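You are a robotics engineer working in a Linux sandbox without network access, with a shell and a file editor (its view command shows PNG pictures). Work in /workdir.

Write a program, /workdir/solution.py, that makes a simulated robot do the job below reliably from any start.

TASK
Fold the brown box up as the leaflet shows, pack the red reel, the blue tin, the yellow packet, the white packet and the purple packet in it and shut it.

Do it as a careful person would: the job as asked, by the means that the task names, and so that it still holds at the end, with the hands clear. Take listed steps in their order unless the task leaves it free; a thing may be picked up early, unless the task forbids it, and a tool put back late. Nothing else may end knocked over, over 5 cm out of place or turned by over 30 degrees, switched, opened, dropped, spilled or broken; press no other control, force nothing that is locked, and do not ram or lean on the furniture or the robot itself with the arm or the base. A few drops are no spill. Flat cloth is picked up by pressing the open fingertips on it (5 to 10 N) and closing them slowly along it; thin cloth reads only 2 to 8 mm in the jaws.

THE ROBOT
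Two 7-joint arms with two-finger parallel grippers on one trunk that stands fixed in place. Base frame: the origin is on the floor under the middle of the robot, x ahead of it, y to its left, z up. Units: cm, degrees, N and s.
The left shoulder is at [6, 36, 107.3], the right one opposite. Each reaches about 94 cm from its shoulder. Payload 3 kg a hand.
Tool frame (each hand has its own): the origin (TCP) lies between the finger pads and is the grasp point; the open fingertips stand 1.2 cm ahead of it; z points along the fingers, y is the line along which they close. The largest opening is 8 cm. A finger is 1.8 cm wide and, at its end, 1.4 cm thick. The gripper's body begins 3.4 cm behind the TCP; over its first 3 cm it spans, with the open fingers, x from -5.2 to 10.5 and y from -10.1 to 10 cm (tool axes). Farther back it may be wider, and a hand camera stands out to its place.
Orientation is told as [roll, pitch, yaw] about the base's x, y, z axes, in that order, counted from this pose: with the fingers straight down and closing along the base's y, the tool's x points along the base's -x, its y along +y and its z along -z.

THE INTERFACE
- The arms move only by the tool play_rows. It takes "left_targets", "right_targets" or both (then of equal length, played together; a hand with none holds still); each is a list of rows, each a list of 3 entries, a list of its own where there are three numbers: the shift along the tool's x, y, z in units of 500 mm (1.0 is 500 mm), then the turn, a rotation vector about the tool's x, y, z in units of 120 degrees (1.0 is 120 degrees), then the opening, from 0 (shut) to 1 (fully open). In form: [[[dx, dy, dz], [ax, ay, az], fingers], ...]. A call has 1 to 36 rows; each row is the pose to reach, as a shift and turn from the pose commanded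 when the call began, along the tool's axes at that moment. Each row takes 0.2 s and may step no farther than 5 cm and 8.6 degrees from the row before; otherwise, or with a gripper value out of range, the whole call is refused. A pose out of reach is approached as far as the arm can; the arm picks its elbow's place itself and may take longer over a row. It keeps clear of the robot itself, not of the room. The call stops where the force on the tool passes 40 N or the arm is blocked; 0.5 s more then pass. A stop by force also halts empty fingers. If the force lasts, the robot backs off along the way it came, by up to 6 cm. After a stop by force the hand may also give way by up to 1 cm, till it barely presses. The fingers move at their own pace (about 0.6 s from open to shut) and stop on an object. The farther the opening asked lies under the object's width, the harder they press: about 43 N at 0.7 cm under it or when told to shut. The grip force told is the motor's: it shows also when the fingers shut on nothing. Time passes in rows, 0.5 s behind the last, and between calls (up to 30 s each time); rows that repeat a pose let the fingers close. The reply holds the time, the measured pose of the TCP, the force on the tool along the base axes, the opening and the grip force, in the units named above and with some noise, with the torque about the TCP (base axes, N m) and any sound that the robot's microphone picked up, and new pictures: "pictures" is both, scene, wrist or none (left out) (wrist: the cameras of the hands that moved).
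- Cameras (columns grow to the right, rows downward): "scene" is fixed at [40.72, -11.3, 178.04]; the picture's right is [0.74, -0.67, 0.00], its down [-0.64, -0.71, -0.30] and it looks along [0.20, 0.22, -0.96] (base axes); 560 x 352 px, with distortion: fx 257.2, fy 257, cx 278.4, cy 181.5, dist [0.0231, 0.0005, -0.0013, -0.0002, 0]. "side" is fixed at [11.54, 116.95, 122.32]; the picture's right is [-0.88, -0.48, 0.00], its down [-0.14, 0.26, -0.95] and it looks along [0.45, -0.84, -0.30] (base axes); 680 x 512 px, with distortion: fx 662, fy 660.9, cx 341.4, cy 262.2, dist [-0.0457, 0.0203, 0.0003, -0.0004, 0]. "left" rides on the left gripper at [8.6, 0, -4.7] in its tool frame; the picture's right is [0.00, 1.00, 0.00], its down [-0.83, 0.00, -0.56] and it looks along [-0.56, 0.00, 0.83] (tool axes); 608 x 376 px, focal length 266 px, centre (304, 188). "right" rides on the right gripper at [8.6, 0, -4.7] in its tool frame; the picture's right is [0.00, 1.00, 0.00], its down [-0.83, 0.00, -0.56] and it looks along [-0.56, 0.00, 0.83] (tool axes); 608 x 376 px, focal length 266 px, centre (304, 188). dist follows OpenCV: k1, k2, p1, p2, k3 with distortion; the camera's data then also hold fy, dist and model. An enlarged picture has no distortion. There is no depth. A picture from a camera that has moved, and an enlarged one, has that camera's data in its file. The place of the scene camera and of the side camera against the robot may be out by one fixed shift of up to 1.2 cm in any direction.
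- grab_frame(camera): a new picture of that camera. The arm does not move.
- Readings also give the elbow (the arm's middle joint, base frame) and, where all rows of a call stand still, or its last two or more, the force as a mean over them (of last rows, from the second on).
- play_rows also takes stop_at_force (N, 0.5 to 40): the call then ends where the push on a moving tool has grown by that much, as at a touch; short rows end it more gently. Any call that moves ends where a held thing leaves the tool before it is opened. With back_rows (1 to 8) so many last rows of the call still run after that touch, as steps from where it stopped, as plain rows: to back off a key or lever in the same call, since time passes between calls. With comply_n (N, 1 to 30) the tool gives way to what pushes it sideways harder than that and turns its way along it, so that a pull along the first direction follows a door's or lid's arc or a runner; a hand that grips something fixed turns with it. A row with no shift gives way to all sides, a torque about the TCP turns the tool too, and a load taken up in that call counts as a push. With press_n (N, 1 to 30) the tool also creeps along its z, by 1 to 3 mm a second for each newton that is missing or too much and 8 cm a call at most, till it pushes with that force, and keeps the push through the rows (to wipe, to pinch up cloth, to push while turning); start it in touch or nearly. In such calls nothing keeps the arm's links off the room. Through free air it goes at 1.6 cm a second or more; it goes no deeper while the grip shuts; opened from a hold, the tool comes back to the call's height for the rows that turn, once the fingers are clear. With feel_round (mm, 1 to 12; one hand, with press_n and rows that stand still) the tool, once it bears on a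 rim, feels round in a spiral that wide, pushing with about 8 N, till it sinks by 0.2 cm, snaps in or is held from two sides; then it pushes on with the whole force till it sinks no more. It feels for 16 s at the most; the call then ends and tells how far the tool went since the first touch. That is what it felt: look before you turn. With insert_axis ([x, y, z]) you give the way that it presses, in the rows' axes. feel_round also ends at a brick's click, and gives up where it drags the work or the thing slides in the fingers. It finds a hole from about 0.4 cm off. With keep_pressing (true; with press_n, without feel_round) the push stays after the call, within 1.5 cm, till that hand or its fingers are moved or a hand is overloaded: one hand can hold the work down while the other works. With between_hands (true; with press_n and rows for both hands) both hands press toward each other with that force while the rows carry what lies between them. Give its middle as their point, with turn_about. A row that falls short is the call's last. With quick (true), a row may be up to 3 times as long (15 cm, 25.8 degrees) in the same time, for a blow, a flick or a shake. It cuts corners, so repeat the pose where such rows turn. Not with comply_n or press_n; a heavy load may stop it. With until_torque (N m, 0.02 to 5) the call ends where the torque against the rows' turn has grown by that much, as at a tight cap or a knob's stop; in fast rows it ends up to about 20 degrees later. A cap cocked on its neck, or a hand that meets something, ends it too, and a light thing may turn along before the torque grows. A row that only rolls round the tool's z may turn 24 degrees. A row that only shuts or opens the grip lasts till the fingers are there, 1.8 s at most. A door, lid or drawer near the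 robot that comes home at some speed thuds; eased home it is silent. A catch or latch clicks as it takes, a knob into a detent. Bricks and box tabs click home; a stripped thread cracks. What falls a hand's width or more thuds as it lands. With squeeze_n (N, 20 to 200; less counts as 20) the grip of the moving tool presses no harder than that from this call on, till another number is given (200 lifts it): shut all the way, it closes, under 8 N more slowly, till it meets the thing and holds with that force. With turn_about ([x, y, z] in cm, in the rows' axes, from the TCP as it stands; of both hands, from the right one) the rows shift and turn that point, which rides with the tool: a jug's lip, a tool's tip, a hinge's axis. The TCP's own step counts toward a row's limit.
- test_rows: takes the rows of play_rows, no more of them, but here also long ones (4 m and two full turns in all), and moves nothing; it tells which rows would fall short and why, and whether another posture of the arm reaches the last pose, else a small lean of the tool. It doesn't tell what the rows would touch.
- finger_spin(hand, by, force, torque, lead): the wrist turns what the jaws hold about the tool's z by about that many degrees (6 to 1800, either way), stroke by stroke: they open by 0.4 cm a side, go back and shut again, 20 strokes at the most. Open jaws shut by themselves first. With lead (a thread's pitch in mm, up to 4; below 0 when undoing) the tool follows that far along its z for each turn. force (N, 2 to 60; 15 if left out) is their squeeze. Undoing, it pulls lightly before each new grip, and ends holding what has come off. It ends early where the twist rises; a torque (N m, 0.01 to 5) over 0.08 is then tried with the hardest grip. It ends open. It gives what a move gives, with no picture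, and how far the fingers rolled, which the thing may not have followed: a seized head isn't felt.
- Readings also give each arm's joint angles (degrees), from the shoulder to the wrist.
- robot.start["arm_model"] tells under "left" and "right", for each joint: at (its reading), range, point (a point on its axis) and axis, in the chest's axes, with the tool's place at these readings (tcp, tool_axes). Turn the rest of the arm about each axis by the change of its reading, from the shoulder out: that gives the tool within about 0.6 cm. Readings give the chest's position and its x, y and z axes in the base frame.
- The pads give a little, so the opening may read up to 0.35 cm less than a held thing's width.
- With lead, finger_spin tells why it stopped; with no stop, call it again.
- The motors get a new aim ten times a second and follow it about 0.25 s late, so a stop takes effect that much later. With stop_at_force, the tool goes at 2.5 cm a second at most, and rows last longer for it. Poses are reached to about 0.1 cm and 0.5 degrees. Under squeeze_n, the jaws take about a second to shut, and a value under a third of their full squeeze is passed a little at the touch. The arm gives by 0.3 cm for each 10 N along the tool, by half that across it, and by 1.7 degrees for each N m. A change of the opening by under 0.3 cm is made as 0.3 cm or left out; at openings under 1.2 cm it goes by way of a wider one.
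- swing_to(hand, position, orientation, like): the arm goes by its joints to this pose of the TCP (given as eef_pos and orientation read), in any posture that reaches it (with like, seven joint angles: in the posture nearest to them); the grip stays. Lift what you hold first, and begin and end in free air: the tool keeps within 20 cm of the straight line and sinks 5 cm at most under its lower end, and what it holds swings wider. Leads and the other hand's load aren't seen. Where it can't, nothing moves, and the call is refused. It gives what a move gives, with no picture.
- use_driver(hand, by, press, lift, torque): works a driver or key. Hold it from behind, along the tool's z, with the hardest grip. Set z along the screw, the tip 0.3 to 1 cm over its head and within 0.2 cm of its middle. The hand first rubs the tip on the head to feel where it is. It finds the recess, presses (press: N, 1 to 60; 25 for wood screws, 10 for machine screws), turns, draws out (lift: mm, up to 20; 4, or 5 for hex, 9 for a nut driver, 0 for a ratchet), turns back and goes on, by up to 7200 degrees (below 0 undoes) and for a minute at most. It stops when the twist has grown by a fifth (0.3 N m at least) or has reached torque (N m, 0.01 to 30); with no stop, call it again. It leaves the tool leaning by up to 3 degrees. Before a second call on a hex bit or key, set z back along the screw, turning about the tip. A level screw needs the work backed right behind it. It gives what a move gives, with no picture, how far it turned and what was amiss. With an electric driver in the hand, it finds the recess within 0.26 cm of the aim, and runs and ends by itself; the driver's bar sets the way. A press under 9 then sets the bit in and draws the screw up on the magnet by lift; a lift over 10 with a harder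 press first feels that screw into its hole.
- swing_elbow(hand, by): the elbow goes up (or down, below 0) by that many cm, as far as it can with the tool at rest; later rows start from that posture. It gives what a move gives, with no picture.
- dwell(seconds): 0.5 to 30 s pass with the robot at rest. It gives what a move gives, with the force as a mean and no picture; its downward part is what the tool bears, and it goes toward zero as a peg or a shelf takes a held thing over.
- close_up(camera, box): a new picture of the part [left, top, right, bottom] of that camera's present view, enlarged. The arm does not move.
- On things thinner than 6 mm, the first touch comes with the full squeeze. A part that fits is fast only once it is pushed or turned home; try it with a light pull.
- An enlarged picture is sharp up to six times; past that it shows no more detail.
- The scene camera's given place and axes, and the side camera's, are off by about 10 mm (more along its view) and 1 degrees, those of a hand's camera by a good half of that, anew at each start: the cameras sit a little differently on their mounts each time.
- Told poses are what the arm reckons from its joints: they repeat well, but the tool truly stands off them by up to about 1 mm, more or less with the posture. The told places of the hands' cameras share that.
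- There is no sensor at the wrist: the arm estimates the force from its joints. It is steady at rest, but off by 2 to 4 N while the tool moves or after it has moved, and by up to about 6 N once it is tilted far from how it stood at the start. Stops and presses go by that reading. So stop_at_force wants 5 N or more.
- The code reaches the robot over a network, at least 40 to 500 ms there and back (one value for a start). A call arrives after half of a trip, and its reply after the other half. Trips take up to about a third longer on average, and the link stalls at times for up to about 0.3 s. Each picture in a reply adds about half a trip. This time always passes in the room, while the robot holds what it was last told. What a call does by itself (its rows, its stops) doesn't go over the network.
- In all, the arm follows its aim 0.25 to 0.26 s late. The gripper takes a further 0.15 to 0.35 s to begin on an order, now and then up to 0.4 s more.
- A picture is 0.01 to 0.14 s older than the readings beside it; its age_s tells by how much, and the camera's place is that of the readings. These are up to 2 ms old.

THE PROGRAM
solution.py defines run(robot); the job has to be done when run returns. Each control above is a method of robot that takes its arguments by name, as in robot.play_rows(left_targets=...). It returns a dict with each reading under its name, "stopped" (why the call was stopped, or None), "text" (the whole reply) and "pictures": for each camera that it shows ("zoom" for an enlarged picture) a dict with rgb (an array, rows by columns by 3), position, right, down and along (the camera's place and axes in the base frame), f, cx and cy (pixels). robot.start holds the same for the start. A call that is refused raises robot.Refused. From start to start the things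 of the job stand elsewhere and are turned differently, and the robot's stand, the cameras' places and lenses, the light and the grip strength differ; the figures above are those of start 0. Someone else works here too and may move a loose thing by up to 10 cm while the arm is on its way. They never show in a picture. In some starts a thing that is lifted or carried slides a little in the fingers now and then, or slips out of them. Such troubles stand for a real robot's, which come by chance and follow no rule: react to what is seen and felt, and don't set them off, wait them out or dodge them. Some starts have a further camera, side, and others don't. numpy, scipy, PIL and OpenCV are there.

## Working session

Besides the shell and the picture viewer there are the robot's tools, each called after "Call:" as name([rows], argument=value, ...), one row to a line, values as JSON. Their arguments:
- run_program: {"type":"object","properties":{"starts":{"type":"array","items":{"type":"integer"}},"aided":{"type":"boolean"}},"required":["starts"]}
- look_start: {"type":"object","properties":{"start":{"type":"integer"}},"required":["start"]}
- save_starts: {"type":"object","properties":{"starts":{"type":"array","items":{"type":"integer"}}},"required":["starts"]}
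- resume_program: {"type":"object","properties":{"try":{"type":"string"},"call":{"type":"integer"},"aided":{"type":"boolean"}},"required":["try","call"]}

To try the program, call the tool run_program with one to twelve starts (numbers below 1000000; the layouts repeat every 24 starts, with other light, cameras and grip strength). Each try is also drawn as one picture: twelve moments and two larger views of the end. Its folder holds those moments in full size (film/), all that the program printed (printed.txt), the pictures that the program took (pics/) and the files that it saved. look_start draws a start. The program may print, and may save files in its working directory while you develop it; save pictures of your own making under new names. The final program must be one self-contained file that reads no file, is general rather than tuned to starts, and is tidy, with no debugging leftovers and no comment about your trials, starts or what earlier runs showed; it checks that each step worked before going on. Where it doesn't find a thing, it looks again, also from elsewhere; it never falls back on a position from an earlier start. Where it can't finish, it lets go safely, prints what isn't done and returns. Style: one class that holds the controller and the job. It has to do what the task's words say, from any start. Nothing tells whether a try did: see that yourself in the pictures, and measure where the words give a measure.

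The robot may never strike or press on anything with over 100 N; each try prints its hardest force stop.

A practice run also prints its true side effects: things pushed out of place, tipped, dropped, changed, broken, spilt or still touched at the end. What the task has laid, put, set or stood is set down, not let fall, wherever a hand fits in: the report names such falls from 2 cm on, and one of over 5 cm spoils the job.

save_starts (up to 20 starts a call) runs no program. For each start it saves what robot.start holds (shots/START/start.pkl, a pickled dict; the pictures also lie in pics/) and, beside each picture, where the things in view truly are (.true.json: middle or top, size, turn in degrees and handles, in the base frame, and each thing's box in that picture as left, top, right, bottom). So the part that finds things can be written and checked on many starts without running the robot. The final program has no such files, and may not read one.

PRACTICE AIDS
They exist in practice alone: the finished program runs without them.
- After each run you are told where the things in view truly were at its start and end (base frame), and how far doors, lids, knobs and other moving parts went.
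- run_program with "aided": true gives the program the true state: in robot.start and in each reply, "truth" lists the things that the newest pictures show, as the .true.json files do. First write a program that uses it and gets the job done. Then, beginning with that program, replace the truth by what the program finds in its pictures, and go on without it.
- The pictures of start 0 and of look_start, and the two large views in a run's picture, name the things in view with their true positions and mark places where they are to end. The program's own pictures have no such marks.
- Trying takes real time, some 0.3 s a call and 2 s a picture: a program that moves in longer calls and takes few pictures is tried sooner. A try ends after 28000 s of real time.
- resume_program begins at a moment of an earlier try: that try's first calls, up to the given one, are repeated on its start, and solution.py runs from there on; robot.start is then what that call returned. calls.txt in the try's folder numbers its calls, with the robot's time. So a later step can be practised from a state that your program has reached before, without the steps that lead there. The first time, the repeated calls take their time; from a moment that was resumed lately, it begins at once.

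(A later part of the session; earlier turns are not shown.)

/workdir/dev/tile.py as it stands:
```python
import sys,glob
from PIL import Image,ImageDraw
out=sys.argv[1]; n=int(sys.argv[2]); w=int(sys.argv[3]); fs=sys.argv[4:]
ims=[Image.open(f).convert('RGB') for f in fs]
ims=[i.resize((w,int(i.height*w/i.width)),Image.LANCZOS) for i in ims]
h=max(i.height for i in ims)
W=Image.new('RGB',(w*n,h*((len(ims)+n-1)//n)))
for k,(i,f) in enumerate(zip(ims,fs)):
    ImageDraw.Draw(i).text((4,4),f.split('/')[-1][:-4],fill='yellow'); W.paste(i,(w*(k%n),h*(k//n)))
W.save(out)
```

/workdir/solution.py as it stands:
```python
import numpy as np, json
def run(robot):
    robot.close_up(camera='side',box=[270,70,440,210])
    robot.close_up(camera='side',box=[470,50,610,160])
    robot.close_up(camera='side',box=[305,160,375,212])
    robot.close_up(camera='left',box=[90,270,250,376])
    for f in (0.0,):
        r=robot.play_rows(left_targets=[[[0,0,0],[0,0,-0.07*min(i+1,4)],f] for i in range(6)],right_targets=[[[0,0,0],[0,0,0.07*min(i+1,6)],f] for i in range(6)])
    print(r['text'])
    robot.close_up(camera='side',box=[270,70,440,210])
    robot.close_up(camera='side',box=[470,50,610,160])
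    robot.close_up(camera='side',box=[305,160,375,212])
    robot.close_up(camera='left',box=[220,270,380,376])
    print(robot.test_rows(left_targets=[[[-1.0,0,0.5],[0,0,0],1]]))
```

View /workdir/dev/t.png

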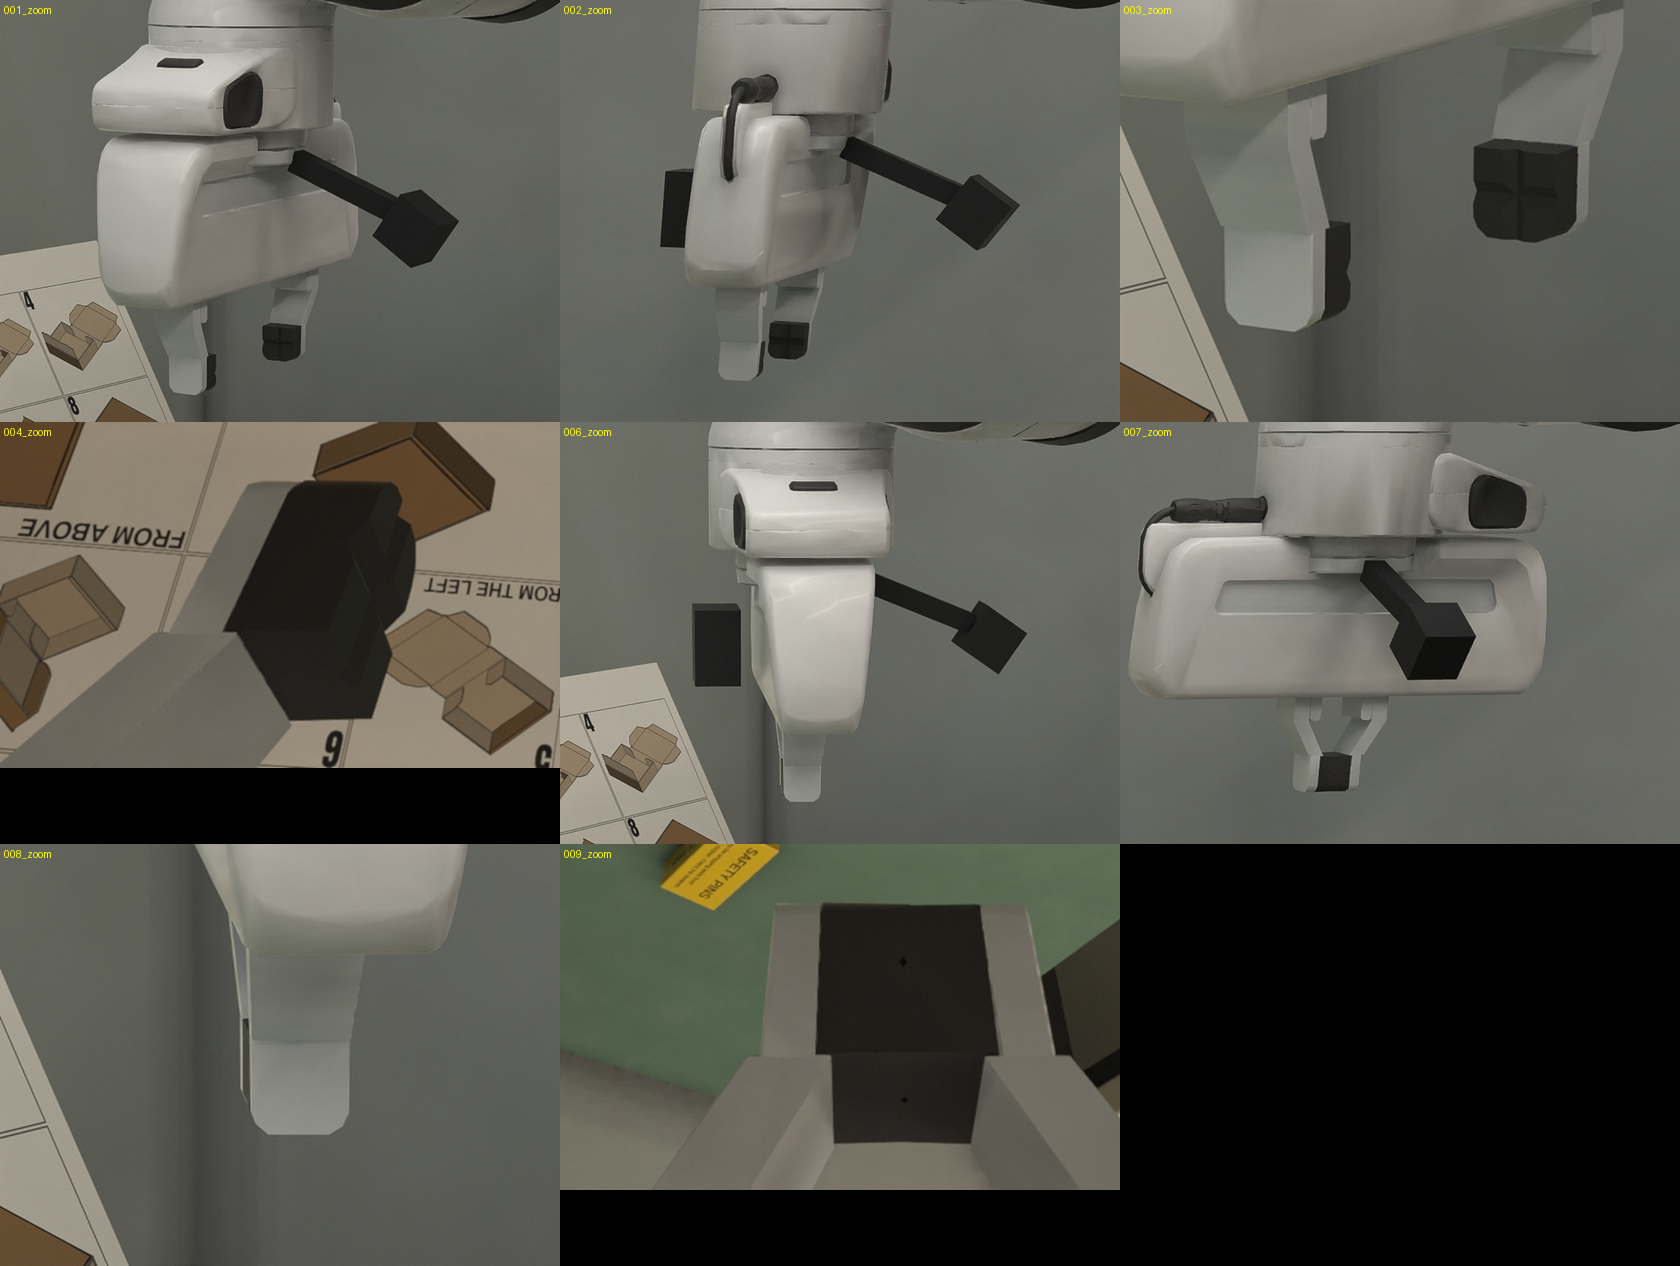

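```bash
cd /workdir; cat > dev/lib.py <<'E'
import numpy as np, cv2, json
from scipy.spatial.transform import Rotation as Rot
DOWN=np.diag([-1.,1.,-1.])
def rot(axis,deg):
    a=np.asarray(axis,float); return Rot.from_rotvec(a/np.linalg.norm(a)*np.radians(deg)).as_matrix()
X,Y,Z=np.eye(3)
def V(*a): return np.array(a,float)
class Dev:
    def __init__(s,robot):
        s.r=robot; s.last=robot.start; s.cmd={}; s.T={}; s.n=0
        for h in('left','right'): s.sync(h); s.cmd[h][2]=s.last[h+'_width']
        s.table=74.0; s.upd(robot.start)
        if 'brown box' not in s.T and s.last.get('truth') is None: s.tr()
    def upd(s,r):
        for t in r.get('truth') or []: s.T[t['name']]=t
    def meas(s,h):
        return np.array(s.last[h+'_eef_pos']),Rot.from_euler('xyz',s.last[h+'_orientation'],degrees=True).as_matrix()@DOWN
    def sync(s,h):
        p,R=s.meas(h); s.cmd[h]=[p,R,s.cmd[h][2] if h in s.cmd else 8.]
    def F(s,h): return np.array(s.last[h+'_contact_force'])
    def tr(s,tag='',cam='scene'):
        r=s.r.grab_frame(camera=cam); s.n+=1; s.upd(r)
        L=r.get('truth') or []
        ab=lambda n:''.join(w[0] if w in('left','right') else w[:2].title() for w in n[10:].split())
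        b=s.T.get('brown box',{})
        print(f'#{s.n} {tag}:',b.get('centre'),b.get('yaw'),b.get('tilt'),' '.join(f"{ab(t['name'])}={t['now']:.0f}" for t in sorted(L,key=lambda t:t['name']) if 'now' in t))
        return r
    def boxtruth(s):
        b=s.T['brown box']; s.c=V(b['centre'][0],b['centre'][1],s.table); yaw=b['yaw']
        s.B=rot(Z,yaw)
    def W(s,p): return s.c+s.B@np.asarray(p,float)
    def L(s,p): return s.B.T@(np.asarray(p)-s.c)
    def play(s,left=None,right=None,step=3.0,turn=7.0,hold=0,**kw):
        """waypoints (pos,R,width cm) in base frame"""
        paths={h:w for h,w in(('left',left),('right',right)) if w}
        n=max(len(w) for w in paths.values())
        cur={h:tuple(s.cmd[h]) for h in paths}; rows={h:[] for h in paths}
        for i in range(n):
            tg={}
            for h,w in paths.items():
                q=w[min(i,len(w)-1)]; tg[h]=tuple(c if a is None else a for a,c in zip(q,cur[h]))
            k=1
            for h in paths:
                k=max(k,int(np.ceil(np.linalg.norm(tg[h][0]-cur[h][0])/step-1e-6)),int(np.ceil(np.degrees(Rot.from_matrix(cur[h][1].T@tg[h][1]).magnitude())/turn-1e-6)))
            for h in paths:
                rv=Rot.from_matrix(cur[h][1].T@tg[h][1]).as_rotvec()
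                for j in range(1,k+1):
                    f=j/k; rows[h].append((cur[h][0]+f*(tg[h][0]-cur[h][0]),cur[h][1]@Rot.from_rotvec(rv*f).as_matrix(),cur[h][2]+f*(tg[h][2]-cur[h][2])))
                cur[h]=tg[h]
        for h in paths: rows[h]+=[rows[h][-1]]*hold
        N=len(next(iter(rows.values())))
        for a in range(0,N,36):
            args={}
            for h in paths:
                p0,R0,_=s.cmd[h]
                args[h+'_targets']=[[(R0.T@(p-p0)/50).tolist(),(Rot.from_matrix(R0.T@R).as_rotvec(degrees=True)/120).tolist(),float(np.clip(w/8,0,1))] for p,R,w in rows[h][a:a+36]]
            r=s.r.play_rows(**args,**kw); s.last=r; s.n+=1; s.upd(r)
            for h in paths: s.cmd[h]=list(rows[h][a:a+36][-1])
            extra=[l for l in r['text'].split('\n') if not l.startswith(('t:','left_','right_','chest','left joints','right joints'))]
            if extra: print(f'  #{s.n} !',' | '.join(extra)[:300])
            if r['stopped'] or 'press_n' in kw or 'comply_n' in kw:
                for h in paths: s.sync(h)
                if r['stopped']: break
        return r
    def st(s,h,tag=''):
        p,R=s.meas(h)
        print(f'  #{s.n} {tag} {h[0]} loc',s.L(p).round(2),'err',(s.B.T@(p-s.cmd[h][0])).round(2),'F',(s.B.T@s.F(h)).round(1),'w',s.last[h+'_width'])
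    def zoom(s,cam,p,size):
        c=s.r.start['pictures'][cam] if cam in s.r.start.get('pictures',{}) else s.cams[cam]
        d=np.asarray(p)-c['position']; z=d@c['along']; u=c['cx']+c['f']*(d@c['right'])/z; v=c['cy']+c['f']*(d@c['down'])/z
        H,Wd=c['rgb'].shape[:2]; a=size*c['f']/z/2; b=a*H/Wd
        s.n+=1
        return s.r.close_up(camera=cam,box=[max(0,u-a),max(0,v-b),min(Wd,u+a),min(H,v+b)])
def hand(yaw,lean=None,deg=0):
    """fingers down, yawed; the wrist leans toward the base direction lean"""
    R=rot(Z,yaw)@DOWN
    return R if not deg else rot(np.cross(Z,lean),deg)@R
E
cat > dev/e1.py <<'E'
def run(robot):
    d=Dev(robot); d.boxtruth(); by=d.T['brown box']['yaw']-180
    RL=hand(by-90,d.B@-Y,15); RR=hand(by+0,d.B@X,0)
    pl=d.W([1,-6,1.5]); pr=d.W([15.5+0.9+0.6,3,1.2])
    d.play(left=[(pl+V(0,0,8),RL,0)],right=[(pr+V(0,0,8),RR,0)])
    d.st('left'); d.st('right')
    d.play(left=[(pl+V(0,0,1.2),RL,0)],right=[(pr+V(0,0,1),RR,0)],hold=2)
    d.st('left'); d.st('right')
    d.play(right=[(pr-V(0,0,.5),RR,0)],step=0.15,stop_at_force=6); d.st('right','touch')
    d.play(right=[(pr+V(0,0,.08),RR,0)],hold=2); d.st('right','up')
    d.play(left=[(pl-V(0,0,.3),RL,0)],step=0.15,stop_at_force=8); d.st('left','touch')
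    d.play(left=[(None,None,0)],hold=8,press_n=12,keep_pressing=True); d.st('left','press')
    d.tr('held')
    for x in (0.3,0.1,0,-0.1):
        d.play(right=[(d.W([16.4+x,3,1.28]),RR,0)],hold=2); d.st('right',f'in {x}')
    d.zoom('side',d.W([15,3,1]),20)
    for a in (5,10,15,20,30,40,50,60):
        t=np.radians(a)
        d.play(right=[(d.W([10.15+5.25*np.cos(t)+0.9,3,1.28+5.25*np.sin(t)]),RR,0)],step=0.2,hold=2); d.st('right',f'arc {a}'); d.tr()
    d.zoom('side',d.W([15,3,1]),20)
    d.st('left')
E
cat dev/lib.py dev/e1.py > solution.py
```

```text
(no output)
```

Call:
run_program(starts=[0], aided=true)

```text
start 0: the program ran to its end; ended at 29 s after 29 calls; force stops 0; side effects: parcel is still touched; picture: runs/005_start0/film.png
truly, at the start (base frame, cm): brown box middle [69.6, 10.1, 74.1], turned 175.0 degrees; red reel middle [62.9, 38.1, 74.9], turned 107.0 degrees; brown box inside top [69.6, 10.0, 74.3], turned 175.0 degrees; blue tin middle [69.4, 46.6, 74.9], turned -63.0 degrees; yellow packet middle [90.2, 44.8, 74.9], turned -4.0 degrees; white packet middle [72.2, -33.8, 74.8], turned 98.0 degrees; purple packet middle [60.4, -32.3, 74.9], turned 20.0 degrees; brown box right front ear middle [57.8, 22.4, 74.1], turned to -0.0 degrees (shut 90.0, open 0.0); brown box inner wall middle [71.1, 27.3, 74.1], turned to -0.0 degrees (shut 90.0, open 0.0); brown box wall top middle [70.8, 24.4, 74.1], turned to -0.0 degrees (shut 90.0, open 0.0); brown box front wall middle [70.6, 21.4, 74.1], turned to -0.0 degrees (shut 90.0, open 0.0); brown box right side middle [56.8, 11.2, 74.1], turned to 0.0 degrees (shut 90.0, open 0.0); brown box right lid wing middle [56.0, -11.2, 74.1], turned to 0.0 degrees (shut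 90.0, open 0.0); brown box right back ear middle [55.9, 0.0, 74.1], turned to 0.0 degrees (shut 90.0, open 0.0); brown box left front ear middle [83.3, 20.3, 74.1], turned to -0.0 degrees (shut 90.0, open 0.0); brown box lid middle [67.7, -11.9, 74.1], turned to 0.0 degrees (shut 90.0, open 0.0)
truly, at the end (base frame, cm): brown box middle [69.7, 10.1, 74.1], turned 175.0 degrees; red reel middle [62.9, 38.1, 74.9], turned 107.0 degrees; brown box inside top [69.7, 9.9, 74.3], turned 175.0 degrees; blue tin middle [69.4, 46.6, 74.9], turned -63.0 degrees; yellow packet middle [90.2, 44.8, 74.9], turned -4.0 degrees; white packet middle [72.2, -33.8, 74.8], turned 98.0 degrees; purple packet middle [60.4, -32.3, 74.9], turned 20.0 degrees; brown box right side middle [56.9, 11.2, 74.2], turned to 0.0 degrees (shut 90.0, open 0.0); brown box front wall middle [70.7, 21.4, 74.2], turned to 0.0 degrees (shut 90.0, open 0.0); brown box wall top middle [71.0, 24.3, 74.2], turned to -0.0 degrees (shut 90.0, open 0.0); brown box right back ear middle [56.0, 0.0, 74.2], turned to 0.0 degrees (shut 90.0, open 0.0); brown box inner wall middle [71.2, 27.3, 74.2], turned to -0.0 degrees (shut 90.0, open 0.0); brown box right front ear middle [57.9, 22.4, 74.2], turned to 0.0 degrees (shut 90.0, open 0.0); brown box left front ear middle [83.4, 20.2, 74.2], turned to 0.0 degrees (shut 90.0, open 0.0); brown box left side middle [82.5, 9.0, 74.2], turned to 0.0 degrees (shut 90.0, open 0.0); brown box back wall middle [68.7, -1.2, 74.1], turned to -0.0 degrees (shut 90.0, open 0.0)
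truly, parts that move: brown box right front ear turns from 90 (shut) to 0 (open) degrees: -0 at the start, -0 to -0 on the way, 0 at the end; brown box inner wall turns from 90 (shut) to 0 (open) degrees: -0 at the start, -0 to -0 on the way, -0 at the end; brown box wall top turns from 90 (shut) to 0 (open) degrees: -0 at the start, -0 to -0 on the way, -0 at the end; brown box front wall turns from 90 (shut) to 0 (open) degrees: -0 at the start, -0 to -0 on the way, 0 at the end; brown box right side turns from 90 (shut) to 0 (open) degrees: 0 at the start, 0 to 0 on the way, 0 at the end; brown box right lid wing turns from 90 (shut) to 0 (open) degrees: 0 at the start, 0 to 0 on the way, 0 at the end; brown box right back ear turns from 90 (shut) to 0 (open) degrees: 0 at the start, 0 to 0 on the way, 0 at the end; brown box left front ear turns from 90 (shut) to 0 (open) degrees: -0 at the start, -0 to -0 on the way, 0 at the end
aWa=-0 FrWa=0 InWa=-0 lFrEa=0 lSi=0 rBaEa=0 rFrEa=0 rSi=0 WaTo=-0
  #15 ! right hand out of reach, approached as far as the arm can: row 2 (row 2: the arm would meet the other arm; short by 0.3 cm and 0.0 degrees)
  #15 arc 10 r loc [16.77  3.03  1.59] err [ 0.55  0.03 -0.6 ] F [ 0.5 -0.4 -0.4] w 0.0
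#16 : [69.7, 10.1, 74.1] 175.0 0 BaWa=-0 FrWa=0 InWa=-0 lFrEa=0 lSi=0 rBaEa=0 rFrEa=0 rSi=0 WaTo=-0
  #17 ! right hand out of reach, approached as far as the arm can: row 2 (row 2: the arm would meet the other arm; short by 0.3 cm and 0.0 degrees)
  #17 arc 15 r loc [16.77  3.03  1.59] err [ 0.65  0.03 -1.05] F [ 0.7 -0.2 -0.3] w 0.0
#18 : [69.7, 10.1, 74.1] 175.0 0 BaWa=-0 FrWa=0 InWa=-0 lFrEa=0 lSi=0 rBaEa=0 rFrEa=0 rSi=0 WaTo=-0
  #19 ! right hand out of reach, approached as far as the arm can: row 2 (row 2: the arm would meet the other arm; short by 0.3 cm and 0.0 degrees)
  #19 arc 20 r loc [16.77  3.03  1.59] err [ 0.79  0.03 -1.49] F [ 0.4 -0.5 -0.3] w 0.0
#20 : [69.7, 10.1, 74.1] 175.0 0 BaWa=-0 FrWa=0 InWa=-0 lFrEa=0 lSi=0 rBaEa=0 rFrEa=0 rSi=0 WaTo=-0
  #21 ! right hand out of reach, approached as far as the arm can: row 2 (row 2: the arm would meet the other arm; short by 0.4 cm and 0.0 degrees)
  #21 arc 30 r loc [16.77  3.03  1.59] err [ 1.17  0.03 -2.31] F [ 0.5 -0.6 -0.4] w 0.0
#22 : [69.7, 10.1, 74.1] 175.0 0 BaWa=-0 FrWa=0 InWa=-0 lFrEa=0 lSi=0 rBaEa=0 rFrEa=0 rSi=0 WaTo=-0
  #23 ! right hand out of reach, approached as far as the arm can: row 2 (row 2: the arm would meet the other arm; short by 0.4 cm and 0.0 degrees)
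  #23 arc 40 r loc [16.77  3.03  1.59] err [ 1.7   0.03 -3.06] F [ 0.5 -0.3 -0.4] w 0.0
#24 : [69.7, 10.1, 74.1] 175.0 0 BaWa=-0 FrWa=0 InWa=-0 lFrEa=0 lSi=0 rBaEa=0 rFrEa=0 rSi=0 WaTo=-0
  #25 ! right hand out of reach, approached as far as the arm can: row 2 (row 2: the arm would meet the other arm; short by 0.4 cm and 0.0 degrees)
  #25 arc 50 r loc [16.77  3.03  1.59] err [ 2.34  0.03 -3.71] F [ 0.5 -0.5 -0.4] w 0.0
#26 : [69.7, 10.1, 74.1] 175.0 0 BaWa=-0 FrWa=0 InWa=-0 lFrEa=0 lSi=0 rBaEa=0 rFrEa=0 rSi=0 WaTo=-0
  #27 ! right hand out of reach, approached as far as the arm can: row 2 (row 2: the arm would meet the other arm; short by 0.4 cm and 0.0 degrees)
  #27 arc 60 r loc [16.77  3.03  1.59] err [ 3.09  0.03 -4.24] F [ 0.3 -0.2 -0.4] w 0.0
#28 : [69.7, 10.1, 74.1] 175.0 0 BaWa=-0 FrWa=0 InWa=-0 lFrEa=0 lSi=0 rBaEa=0 rFrEa=0 rSi=0 WaTo=-0
  #29  l loc [ 0.87 -5.99  1.69] err [-0.02  0.01  0.  ] F [ 3.1 -2.9 10.9] w 0.0
```

```bash
cd /workdir; cat > dev/last.sh <<'E'
#!/bin/bash
ls -d /workdir/runs/*/ | sort -V | tail -1
E
chmod +x dev/last.sh; R=$(dev/last.sh); cat $R/printed.txt; python3 dev/tile.py dev/t.png 2 600 $R/pics/*zoom.png
```

```text
  #1  l loc [ 0.91 -5.97  9.48] err [-0.09  0.03 -0.02] F [ 1.2 -0.6 -0.5] w 0.0
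  #1  r loc [16.97  3.01  9.14] err [-0.03  0.01 -0.06] F [0.3 0.1 1.1] w 0.0
  #2  l loc [ 0.98 -6.03  2.71] err [-0.02 -0.03  0.01] F [ 0.6 -1.3  1.7] w 0.0
  #2  r loc [17.01  3.04  2.16] err [ 0.01  0.04 -0.04] F [-0.8 -1.3  0.6] w 0.0
  #3 ! stopped in row 8 (right hand): the force on the tool changed by as much as was asked; the commanded pose now lies on the row's line, as far along as the tool got
  #3 touch r loc [16.98  3.02  1.23] err [0. 0. 0.] F [-0.4 -1.2  2.2] w 0.0
  #4 up r loc [16.97  3.02  1.23] err [-0.03  0.02 -0.05] F [-0.1 -1.4  2.1] w 0.0
  #5 ! stopped in row 10 (left hand): the force on the tool changed by as much as was asked; the commanded pose now lies on the row's line, as far along as the tool got
  #5 touch l loc [ 0.96 -6.06  1.73] err [0. 0. 0.] F [-0.5 -0.   2.2] w 0.0
  #6 press l loc [ 0.89 -6.    1.69] err [0. 0. 0.] F [ 3.5 -3.2 11. ] w 0.0
#7 held: [69.7, 10.1, 74.1] 175.0 0 BaWa=-0 FrWa=0 InWa=-0 lFrEa=0 lSi=0 rBaEa=0 rFrEa=0 rSi=0 WaTo=-0
  #8 in 0.3 r loc [16.88  3.    1.27] err [ 0.18  0.   -0.01] F [ 0.3 -0.7  1.7] w 0.0
  #9 in 0.1 r loc [16.88  2.99  1.28] err [ 0.38 -0.01  0.  ] F [ 0.1 -0.5  1.7] w 0.0
  #10 in 0 r loc [16.88  3.    1.27] err [ 0.48  0.   -0.01] F [-0.4 -1.   1.3] w 0.0
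  #11 in -0.1 r loc [16.77  3.    1.28] err [0.47 0.   0.  ] F [ 0.3 -0.4  0.8] w 0.0
  #13 arc 5 r loc [16.77  3.03  1.59] err [ 0.49  0.03 -0.15] F [ 0.4 -0.4 -0.2] w 0.0
#14 : [69.7, 10.1, 74.1] 175.0 0 BaWa=-0 FrWa=0 InWa=-0 lFrEa=0 lSi=0 rBaEa=0 rFrEa=0 rSi=0 WaTo=-0
  #15 ! right hand out of reach, approached as far as the arm can: row 2 (row 2: the arm would meet the other arm; short by 0.3 cm and 0.0 degrees)
  #15 arc 10 r loc [16.77  3.03  1.59] err [ 0.55  0.03 -0.6 ] F [ 0.5 -0.4 -0.4] w 0.0
#16 : [69.7, 10.1, 74.1] 175.0 0 BaWa=-0 FrWa=0 InWa=-0 lFrEa=0 lSi=0 rBaEa=0 rFrEa=0 rSi=0 WaTo=-0
  #17 ! right hand out of reach, approached as far as the arm can: row 2 (row 2: the arm would meet the other arm; short by 0.3 cm and 0.0 degrees)
  #17 arc 15 r loc [16.77  3.03  1.59] err [ 0.65  0.03 -1.05] F [ 0.7 -0.2 -0.3] w 0.0
#18 : [69.7, 10.1, 74.1] 175.0 0 BaWa=-0 FrWa=0 InWa=-0 lFrEa=0 lSi=0 rBaEa=0 rFrEa=0 rSi=0 WaTo=-0
  #19 ! right hand out of reach, approached as far as the arm can: row 2 (row 2: the arm would meet the other arm; short by 0.3 cm and 0.0 degrees)
  #19 arc 20 r loc [16.77  3.03  1.59] err [ 0.79  0.03 -1.49] F [ 0.4 -0.5 -0.3] w 0.0
#20 : [69.7, 10.1, 74.1] 175.0 0 BaWa=-0 FrWa=0 InWa=-0 lFrEa=0 lSi=0 rBaEa=0 rFrEa=0 rSi=0 WaTo=-0
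  #21 ! right hand out of reach, approached as far as the arm can: row 2 (row 2: the arm would meet the other arm; short by 0.4 cm and 0.0 degrees)
  #21 arc 30 r loc [16.77  3.03  1.59] err [ 1.17  0.03 -2.31] F [ 0.5 -0.6 -0.4] w 0.0
#22 : [69.7, 10.1, 74.1] 175.0 0 BaWa=-0 FrWa=0 InWa=-0 lFrEa=0 lSi=0 rBaEa=0 rFrEa=0 rSi=0 WaTo=-0
  #23 ! right hand out of reach, approached as far as the arm can: row 2 (row 2: the arm would meet the other arm; short by 0.4 cm and 0.0 degrees)
  #23 arc 40 r loc [16.77  3.03  1.59] err [ 1.7   0.03 -3.06] F [ 0.5 -0.3 -0.4] w 0.0
#24 : [69.7, 10.1, 74.1] 175.0 0 BaWa=-0 FrWa=0 InWa=-0 lFrEa=0 lSi=0 rBaEa=0 rFrEa=0 rSi=0 WaTo=-0
  #25 ! right hand out of reach, approached as far as the arm can: row 2 (row 2: the arm would meet the other arm; short by 0.4 cm and 0.0 degrees)
  #25 arc 50 r loc [16.77  3.03  1.59] err [ 2.34  0.03 -3.71] F [ 0.5 -0.5 -0.4] w 0.0
#26 : [69.7, 10.1, 74.1] 175.0 0 BaWa=-0 FrWa=0 InWa=-0 lFrEa=0 lSi=0 rBaEa=0 rFrEa=0 rSi=0 WaTo=-0
  #27 ! right hand out of reach, approached as far as the arm can: row 2 (row 2: the arm would meet the other arm; short by 0.4 cm and 0.0 degrees)
  #27 arc 60 r loc [16.77  3.03  1.59] err [ 3.09  0.03 -4.24] F [ 0.3 -0.2 -0.4] w 0.0
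#28 : [69.7, 10.1, 74.1] 175.0 0 BaWa=-0 FrWa=0 InWa=-0 lFrEa=0 lSi=0 rBaEa=0 rFrEa=0 rSi=0 WaTo=-0
  #29  l loc [ 0.87 -5.99  1.69] err [-0.02  0.01  0.  ] F [ 3.1 -2.9 10.9] w 0.0
```

```bash
cd /workdir; python3 - <<'E'
s=open('dev/lib.py').read()
s=s.replace("X,Y,Z=np.eye(3)","""X,Y,Z=np.eye(3)
_LOG=[]
def print(*a,**k):
    with open('log.txt','a') as f: f.write(' '.join(str(x) for x in a)+'\\n')""")
s=s.replace("    def st(s,h","""    def test(s,left=None,right=None):
        args={}
        for h,w in(('left',left),('right',right)):
            if w:
                p0,R0,_=s.cmd[h]
                args[h+'_targets']=[[(R0.T@(p-p0)/50).tolist(),(Rot.from_matrix(R0.T@R).as_rotvec(degrees=True)/120).tolist(),float(np.clip(o/8,0,1))] for p,R,o in w]
        s.n+=1
        return s.r.test_rows(**args)['text']
    def st(s,h""")
open('dev/lib.py','w').write(s)
E
cat > dev/e2.py <<'E'
import re
def run(robot):
    d=Dev(robot)
    d.play(left=[(V(55,25,100),hand(-90),0)],right=[(V(55,-25,100),hand(90),0)])
    print(d.last['text'])
    def probe(RL,RR,dx=0,dz=0,x=60):
        ds=np.arange(36,0,-1.)
        t=d.test(left=[(V(x+dx/2,s/2,77+dz),RL,0) for s in ds],right=[(V(x-dx/2,-s/2,77),RR,0) for s in ds])
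        m=re.search(r'\(row (\d+): ([^;]*);',t)
        return (ds[int(m.group(1))-1],m.group(2)) if m else t
    for a in (0,10,20,30):
        print('A',a,[probe(hand(-90,Y,a),hand(90,-Y,a),dx) for dx in(0,8)])
    for a,b in ((0,20),(0,30),(15,30)):
        print('A',a,b,probe(hand(-90,Y,a),hand(90,-Y,b)))
    for a in (0,20):
        print('B',a,[probe(hand(0,Y,a),hand(0,-Y,a),dx) for dx in(0,8)])
        print('AB',a,[probe(hand(-90,Y,a),hand(0,-Y,a),dx) for dx in(0,8)])
        print('45',a,[probe(hand(-45,Y,a),hand(45,-Y,a),dx) for dx in(0,)])
    for a in (0,20,45):
        print('Cin',a,[probe(hand(-90,Y,0),hand(-80,-Y,a),dx) for dx in(0,)])
    print(d.test(left=[(V(60,s/2,77),hand(-90),0) for s in (30,25,20,15,10)],right=[(V(60,-s/2,77),hand(90),0) for s in (30,25,20,15,10)]))
    for h,sg in(('left',1),('right',-1)):
        for a in(0,20):
            xs=np.arange(60,96,1.)
            for y in(10,0,-10):
                t=d.test(**{h:[(V(x,sg*y,76),hand(-90*sg,sg*Y,a),0) for x in xs]})
                m=re.search(r'\(row (\d+): ([^;]*);',t); print(h,a,y,xs[int(m.group(1))-1] if m else None,m and m.group(2))
        break
E
cat dev/lib.py dev/e2.py > solution.py
```

```text
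(no output)
```

Call:
run_program(starts=[0], aided=true)

```text
start 0: the program ran to its end; ended at 6 s after 32 calls; force stops 0; side effects: none; picture: runs/006_start0/film.png
truly, at the start (base frame, cm): brown box middle [69.6, 10.1, 74.1], turned 175.0 degrees; red reel middle [62.9, 38.1, 74.9], turned 107.0 degrees; brown box inside top [69.6, 10.0, 74.3], turned 175.0 degrees; blue tin middle [69.4, 46.6, 74.9], turned -63.0 degrees; yellow packet middle [90.2, 44.8, 74.9], turned -4.0 degrees; white packet middle [72.2, -33.8, 74.8], turned 98.0 degrees; purple packet middle [60.4, -32.3, 74.9], turned 20.0 degrees; brown box right front ear middle [57.8, 22.4, 74.1], turned to -0.0 degrees (shut 90.0, open 0.0); brown box inner wall middle [71.1, 27.3, 74.1], turned to -0.0 degrees (shut 90.0, open 0.0); brown box wall top middle [70.8, 24.4, 74.1], turned to -0.0 degrees (shut 90.0, open 0.0); brown box front wall middle [70.6, 21.4, 74.1], turned to -0.0 degrees (shut 90.0, open 0.0); brown box right side middle [56.8, 11.2, 74.1], turned to 0.0 degrees (shut 90.0, open 0.0); brown box right lid wing middle [56.0, -11.2, 74.1], turned to 0.0 degrees (shut 90.0, open 0.0); brown box right back ear middle [55.9, 0.0, 74.1], turned to 0.0 degrees (shut 90.0, open 0.0); brown box left front ear middle [83.3, 20.3, 74.1], turned to -0.0 degrees (shut 90.0, open 0.0); brown box lid middle [67.7, -11.9, 74.1], turned to 0.0 degrees (shut 90.0, open 0.0)
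truly, at the end (base frame, cm): brown box middle [69.6, 10.1, 74.1], turned 175.0 degrees; red reel middle [62.9, 38.1, 74.9], turned 107.0 degrees; brown box inside top [69.6, 10.0, 74.3], turned 175.0 degrees; blue tin middle [69.4, 46.6, 74.9], turned -63.0 degrees; yellow packet middle [90.2, 44.8, 74.9], turned -4.0 degrees; white packet middle [72.2, -33.8, 74.8], turned 98.0 degrees; purple packet middle [60.4, -32.3, 74.9], turned 20.0 degrees; brown box right front ear middle [57.8, 22.4, 74.1], turned to -0.0 degrees (shut 90.0, open 0.0); brown box lid flap middle [66.8, -22.2, 74.1], turned to 0.0 degrees (shut 90.0, open 0.0); brown box right lid wing middle [56.0, -11.2, 74.1], turned to 0.0 degrees (shut 90.0, open 0.0); brown box right side middle [56.8, 11.2, 74.1], turned to 0.0 degrees (shut 90.0, open 0.0); brown box wall top middle [70.8, 24.4, 74.1], turned to -0.0 degrees (shut 90.0, open 0.0); brown box front wall middle [70.6, 21.4, 74.1], turned to -0.0 degrees (shut 90.0, open 0.0); brown box inner wall middle [71.1, 27.3, 74.1], turned to -0.0 degrees (shut 90.0, open 0.0); brown box lid middle [67.7, -11.9, 74.1], turned to 0.0 degrees (shut 90.0, open 0.0); brown box right back ear middle [55.9, 0.0, 74.1], turned to 0.0 degrees (shut 90.0, open 0.0)
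truly, parts that move: brown box right front ear turns from 90 (shut) to 0 (open) degrees: -0 at the start, -0 to -0 on the way, -0 at the end; brown box inner wall turns from 90 (shut) to 0 (open) degrees: -0 at the start, -0 to -0 on the way, -0 at the end; brown box wall top turns from 90 (shut) to 0 (open) degrees: -0 at the start, -0 to -0 on the way, -0 at the end; brown box front wall turns from 90 (shut) to 0 (open) degrees: -0 at the start, -0 to -0 on the way, -0 at the end; brown box right side turns from 90 (shut) to 0 (open) degrees: 0 at the start, 0 to 0 on the way, 0 at the end; brown box right lid wing turns from 90 (shut) to 0 (open) degrees: 0 at the start, 0 to 0 on the way, 0 at the end; brown box right back ear turns from 90 (shut) to 0 (open) degrees: 0 at the start, 0 to 0 on the way, 0 at the end; brown box left front ear turns from 90 (shut) to 0 (open) degrees: -0 at the start, -0 to -0 on the way, -0 at the end
```

```bash
cd /workdir; R=$(dev/last.sh); ls $R; cat $R/log.txt
```

```text
calls.txt
film
film.png
log.txt
pics
printed.txt
solution.py
t: 3.2
left_eef_pos: [54.96, 24.99, 99.96]
left_orientation: [-0.1, 0.1, -90.3]
left_contact_force: [0.5, 1.1, 2.2]
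left_wrist_torque: [0.04, 0.01, 0.05]
left_width: 0.0
left_finger_force: 33.1
left_joint angles: [8.7, -2.6, 3.9, 132.9, 0.1, 49.8, -77.7]
left_elbow: [12.6, 34.4, 139.21]
right_eef_pos: [55.07, -25.04, 100.0]
right_orientation: [0.0, 0.0, 90.3]
right_contact_force: [-0.5, 2.0, 0.5]
right_wrist_torque: [-0.12, -0.07, 0.21]
right_width: 0.0
right_finger_force: 33.0
right_joint angles: [26.3, -2.6, -13.6, 132.8, -0.8, 49.8, -77.1]
right_elbow: [12.8, -34.82, 139.19]
left joints allow a turn about the tool's z of: [130.0, -190.0]
right joints allow a turn about the tool's z of: [190.0, -130.0]
chest position: [-0.0, 0.01, 107.3]
chest axes: [[1.0, 0.0, 0.0], [0.0, 1.0, -0.0001], [0.0, 0.0001, 1.0]]
A 0 ['every row is in reach', 'every row is in reach']
A 10 [(np.float64(5.0), 'the arm would meet the other arm'), 'every row is in reach']
A 20 ['every row is in reach', (np.float64(1.0), 'the arm would meet the other arm')]
A 30 ['every row is in reach', 'every row is in reach']
A 0 20 every row is in reach
A 0 30 every row is in reach
A 15 30 every row is in reach
B 0 ['every row is in reach', (np.float64(7.0), 'the arm would meet the other arm')]
AB 0 ['every row is in reach', (np.float64(7.0), 'the arm would meet the other arm')]
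45 0 [(np.float64(10.0), 'the arm would meet the other arm')]
B 20 ['every row is in reach', (np.float64(2.0), 'the arm would meet the other arm')]
AB 20 ['every row is in reach', 'every row is in reach']
45 20 ['every row is in reach']
Cin 0 ['every row is in reach']
Cin 20 ['every row is in reach']
Cin 45 ['every row is in reach']
every row is in reach
left 0 10 82.0 the arm is stretched
left 0 0 78.0 the arm is stretched
left 0 -10 72.0 the arm is stretched
left 20 10 84.0 the arm is stretched
left 20 0 81.0 the arm is stretched
left 20 -10 76.0 the arm is stretched
```

```bash
cd /workdir; cat > dev/e2.py <<'E'
import re
def run(robot):
    d=Dev(robot)
    d.play(left=[(V(55,25,100),hand(-90),0)],right=[(V(55,-32,95),hand(90),0)])
    def probe(RR,dx=0,dz=0,x=60):
        ds=np.arange(35,-1,-1.)
        t=d.test(right=[(V(x+dx,6-s,84+dz),RR,0) for s in ds])
        m=re.search(r'\(row (\d+): ([^;]*);',t)
        return (int(ds[int(m.group(1))-1]) if 'other arm' in m.group(2) else m.group(2)) if m else 'ok'
    for yl,al in((-90,0),(-90,15),(-90,25),(-45,0),(0,0),(0,20)):
        d.play(left=[(V(60,6,84),hand(yl,Y,al),0)])
        print('LEFT',yl,al,d.last['left_joint angles'],d.last['left_elbow'])
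        for yr,ar in((90,0),(90,15),(90,25),(90,45),(45,0),(0,0),(0,20),(180,0)):
            print('   right',yr,ar,[probe(hand(yr,-Y,ar),dx) for dx in(-16,-8,0,8,16)],'dz5',probe(hand(yr,-Y,ar),0,5))
E
cat dev/lib.py dev/e2.py > solution.py
```

```text
(no output)
```

Call:
run_program(starts=[0], aided=true)

```text
start 0: the program ran to its end; ended at 36 s after 295 calls; force stops 0; side effects: none; picture: runs/007_start0/film.png
truly, at the start (base frame, cm): brown box middle [69.6, 10.1, 74.1], turned 175.0 degrees; red reel middle [62.9, 38.1, 74.9], turned 107.0 degrees; brown box inside top [69.6, 10.0, 74.3], turned 175.0 degrees; blue tin middle [69.4, 46.6, 74.9], turned -63.0 degrees; yellow packet middle [90.2, 44.8, 74.9], turned -4.0 degrees; white packet middle [72.2, -33.8, 74.8], turned 98.0 degrees; purple packet middle [60.4, -32.3, 74.9], turned 20.0 degrees; brown box right front ear middle [57.8, 22.4, 74.1], turned to -0.0 degrees (shut 90.0, open 0.0); brown box inner wall middle [71.1, 27.3, 74.1], turned to -0.0 degrees (shut 90.0, open 0.0); brown box wall top middle [70.8, 24.4, 74.1], turned to -0.0 degrees (shut 90.0, open 0.0); brown box front wall middle [70.6, 21.4, 74.1], turned to -0.0 degrees (shut 90.0, open 0.0); brown box right side middle [56.8, 11.2, 74.1], turned to 0.0 degrees (shut 90.0, open 0.0); brown box right lid wing middle [56.0, -11.2, 74.1], turned to 0.0 degrees (shut 90.0, open 0.0); brown box right back ear middle [55.9, 0.0, 74.1], turned to 0.0 degrees (shut 90.0, open 0.0); brown box left front ear middle [83.3, 20.3, 74.1], turned to -0.0 degrees (shut 90.0, open 0.0); brown box lid middle [67.7, -11.9, 74.1], turned to 0.0 degrees (shut 90.0, open 0.0)
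truly, at the end (base frame, cm): brown box middle [69.6, 10.1, 74.1], turned 175.0 degrees; red reel middle [62.9, 38.1, 74.9], turned 107.0 degrees; brown box inside top [69.6, 10.0, 74.3], turned 175.0 degrees; blue tin middle [69.4, 46.6, 74.9], turned -63.0 degrees; yellow packet middle [90.2, 44.8, 74.9], turned -4.0 degrees; white packet middle [72.2, -33.8, 74.8], turned 98.0 degrees; purple packet middle [60.4, -32.3, 74.9], turned 20.0 degrees; brown box right side middle [56.8, 11.2, 74.1], turned to 0.0 degrees (shut 90.0, open 0.0); brown box right back ear middle [55.9, 0.0, 74.1], turned to 0.0 degrees (shut 90.0, open 0.0); brown box back wall middle [68.6, -1.1, 74.1], turned to -0.0 degrees (shut 90.0, open 0.0); brown box right front ear middle [57.8, 22.4, 74.1], turned to -0.0 degrees (shut 90.0, open 0.0); brown box right lid wing middle [56.0, -11.2, 74.1], turned to 0.0 degrees (shut 90.0, open 0.0); brown box front wall middle [70.6, 21.4, 74.1], turned to -0.0 degrees (shut 90.0, open 0.0); brown box lid middle [67.7, -11.9, 74.1], turned to 0.0 degrees (shut 90.0, open 0.0); brown box wall top middle [70.8, 24.4, 74.1], turned to -0.0 degrees (shut 90.0, open 0.0); brown box left side middle [82.4, 9.0, 74.1], turned to 0.0 degrees (shut 90.0, open 0.0)
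truly, parts that move: brown box right front ear turns from 90 (shut) to 0 (open) degrees: -0 at the start, -0 to -0 on the way, -0 at the end; brown box inner wall turns from 90 (shut) to 0 (open) degrees: -0 at the start, -0 to -0 on the way, -0 at the end; brown box wall top turns from 90 (shut) to 0 (open) degrees: -0 at the start, -0 to -0 on the way, -0 at the end; brown box front wall turns from 90 (shut) to 0 (open) degrees: -0 at the start, -0 to -0 on the way, -0 at the end; brown box right side turns from 90 (shut) to 0 (open) degrees: 0 at the start, 0 to 0 on the way, 0 at the end; brown box right lid wing turns from 90 (shut) to 0 (open) degrees: 0 at the start, 0 to 0 on the way, 0 at the end; brown box right back ear turns from 90 (shut) to 0 (open) degrees: 0 at the start, 0 to 0 on the way, 0 at the end; brown box left front ear turns from 90 (shut) to 0 (open) degrees: -0 at the start, -0 to -0 on the way, -0 at the end
```

```bash
cd /workdir; R=$(dev/last.sh); cat $R/log.txt | sed "s/'the arm is stretched'/S/g"
```

```text
LEFT -90 0 [21.0, 31.1, 8.3, 111.7, -7.1, 37.8, -56.3] [27.4, 26.51, 130.11]
   right 90 0 [10, 11, 9, 7, 8] dz5 9
   right 90 15 [5, 5, 5, 3, 4] dz5 6
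   right 90 25 [1, 2, 3, 0, 1] dz5 3
   right 90 45 ['ok', 'ok', 'ok', 'ok', 'ok'] dz5 1
   right 45 0 [10, 10, 9, 7, 9] dz5 9
   right 0 0 [10, 10, 10, 8, 9] dz5 16
   right 0 20 [3, 4, 7, 3, 4] dz5 11
   right 180 0 [10, 10, 9, 6, 8] dz5 13
LEFT -90 15 [7.3, 30.8, 20.2, 117.4, 7.8, 27.1, -72.6] [28.29, 30.29, 130.51]
   right 90 0 [7, 8, 6, 5, 4] dz5 6
   right 90 15 [2, 3, 2, 1, 'ok'] dz5 2
   right 90 25 ['ok', 0, 0, 'ok', 'ok'] dz5 0
   right 90 45 ['ok', 'ok', 'ok', 'ok', 'ok'] dz5 ok
   right 45 0 [7, 8, 7, 5, 4] dz5 6
   right 0 0 [7, 8, 7, 6, 4] dz5 10
   right 0 20 [0, 1, 3, 1, 'ok'] dz5 8
   right 180 0 [7, 8, 5, 4, 3] dz5 9
LEFT -90 25 [-3.6, 33.2, 30.7, 119.6, 17.8, 22.5, -84.5] [29.41, 33.21, 129.9]
   right 90 0 [4, 7, 4, 4, S] dz5 4
   right 90 15 ['ok', 2, 0, 'ok', 'ok'] dz5 0
   right 90 25 ['ok', 'ok', 'ok', 'ok', 'ok'] dz5 ok
   right 90 45 ['ok', 'ok', 'ok', 'ok', 'ok'] dz5 ok
   right 45 0 [4, 7, 5, 4, S] dz5 5
   right 0 0 [4, 7, 5, 5, S] dz5 8
   right 0 20 ['ok', 'ok', 1, 0, 'ok'] dz5 4
   right 180 0 [4, 7, 3, 3, 2] dz5 6
LEFT -45 0 [30.6, 30.6, -1.6, 112.2, 0.9, 37.3, -16.4] [26.09, 24.4, 130.29]
   right 90 0 [11, 13, 10, 8, 8] dz5 10
   right 90 15 [6, 6, 6, 4, 4] dz5 6
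   right 90 25 [2, 3, 4, 2, 1] dz5 4
   right 90 45 ['ok', 'ok', 2, 'ok', 'ok'] dz5 1
   right 45 0 [11, 13, 11, 9, 9] dz5 10
   right 0 0 [11, 12, 11, 9, 9] dz5 15
   right 0 20 [4, 5, 8, 4, 4] dz5 12
   right 180 0 [11, 12, 9, 7, 8] dz5 13
LEFT 0 0 [39.7, 31.1, -10.9, 112.2, 9.3, 37.5, 22.9] [24.92, 22.3, 130.2]
   right 90 0 [12, 14, 11, 9, 8] dz5 11
   right 90 15 [6, 8, 7, 5, 4] dz5 7
   right 90 25 [3, 4, 5, 3, 1] dz5 5
   right 90 45 ['ok', 'ok', 2, 'ok', 'ok'] dz5 2
   right 45 0 [12, 14, 12, 10, 9] dz5 11
   right 0 0 [12, 13, 12, 11, 9] dz5 15
   right 0 20 [5, 6, 9, 6, 4] dz5 11
   right 180 0 [12, 13, 10, 8, 8] dz5 13
LEFT 0 20 [22.0, 29.2, 5.6, 117.3, 33.4, 28.3, -2.4] [26.6, 26.8, 130.91]
   right 90 0 [6, 10, 7, 8, 2] dz5 7
   right 90 15 [1, 4, 3, 3, 'ok'] dz5 3
   right 90 25 ['ok', 1, 1, 1, 'ok'] dz5 1
   right 90 45 ['ok', 'ok', 'ok', 'ok', 'ok'] dz5 ok
   right 45 0 [6, 10, 8, 8, 2] dz5 7
   right 0 0 [6, 10, 8, 9, 2] dz5 9
   right 0 20 ['ok', 3, 4, 4, 'ok'] dz5 6
   right 180 0 [6, 10, 6, 7, 2] dz5 8
```

```bash
cd /workdir; cat > dev/e2.py <<'E'
import re
def run(robot):
    d=Dev(robot); d.c=V(0,0,0); d.B=np.eye(3)
    d.play(left=[(V(55,25,100),hand(-90),0)],right=[(V(55,-32,95),hand(90),0)])
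    for (yl,al),rs in(((-90,0),((90,0,0),(90,20,0),(0,0,0))),((-90,20),((90,20,0),(90,20,-8),(90,20,8),(90,20,16),(90,0,0),(0,0,0),(45,20,0),(90,30,0)))):
        d.play(left=[(V(60,6,84),hand(yl,Y,al),0)])
        for yr,ar,dx in rs:
            R=hand(yr,-Y,ar)
            d.play(right=[(V(60+dx,-20,84),R,0)])
            r=d.play(right=[(V(60+dx,4,84),R,0)],step=0.7,stop_at_force=8)
            print((yl,al),(yr,ar,dx),'sep',round(6-r['right_eef_pos'][1],1),r['right_eef_pos'],r['right_orientation'],r['right_joint angles'])
            d.sync('right'); d.play(right=[(V(60+dx,-20,84),R,0)])
E
cat dev/lib.py dev/e2.py > solution.py
```

```text
(no output)
```

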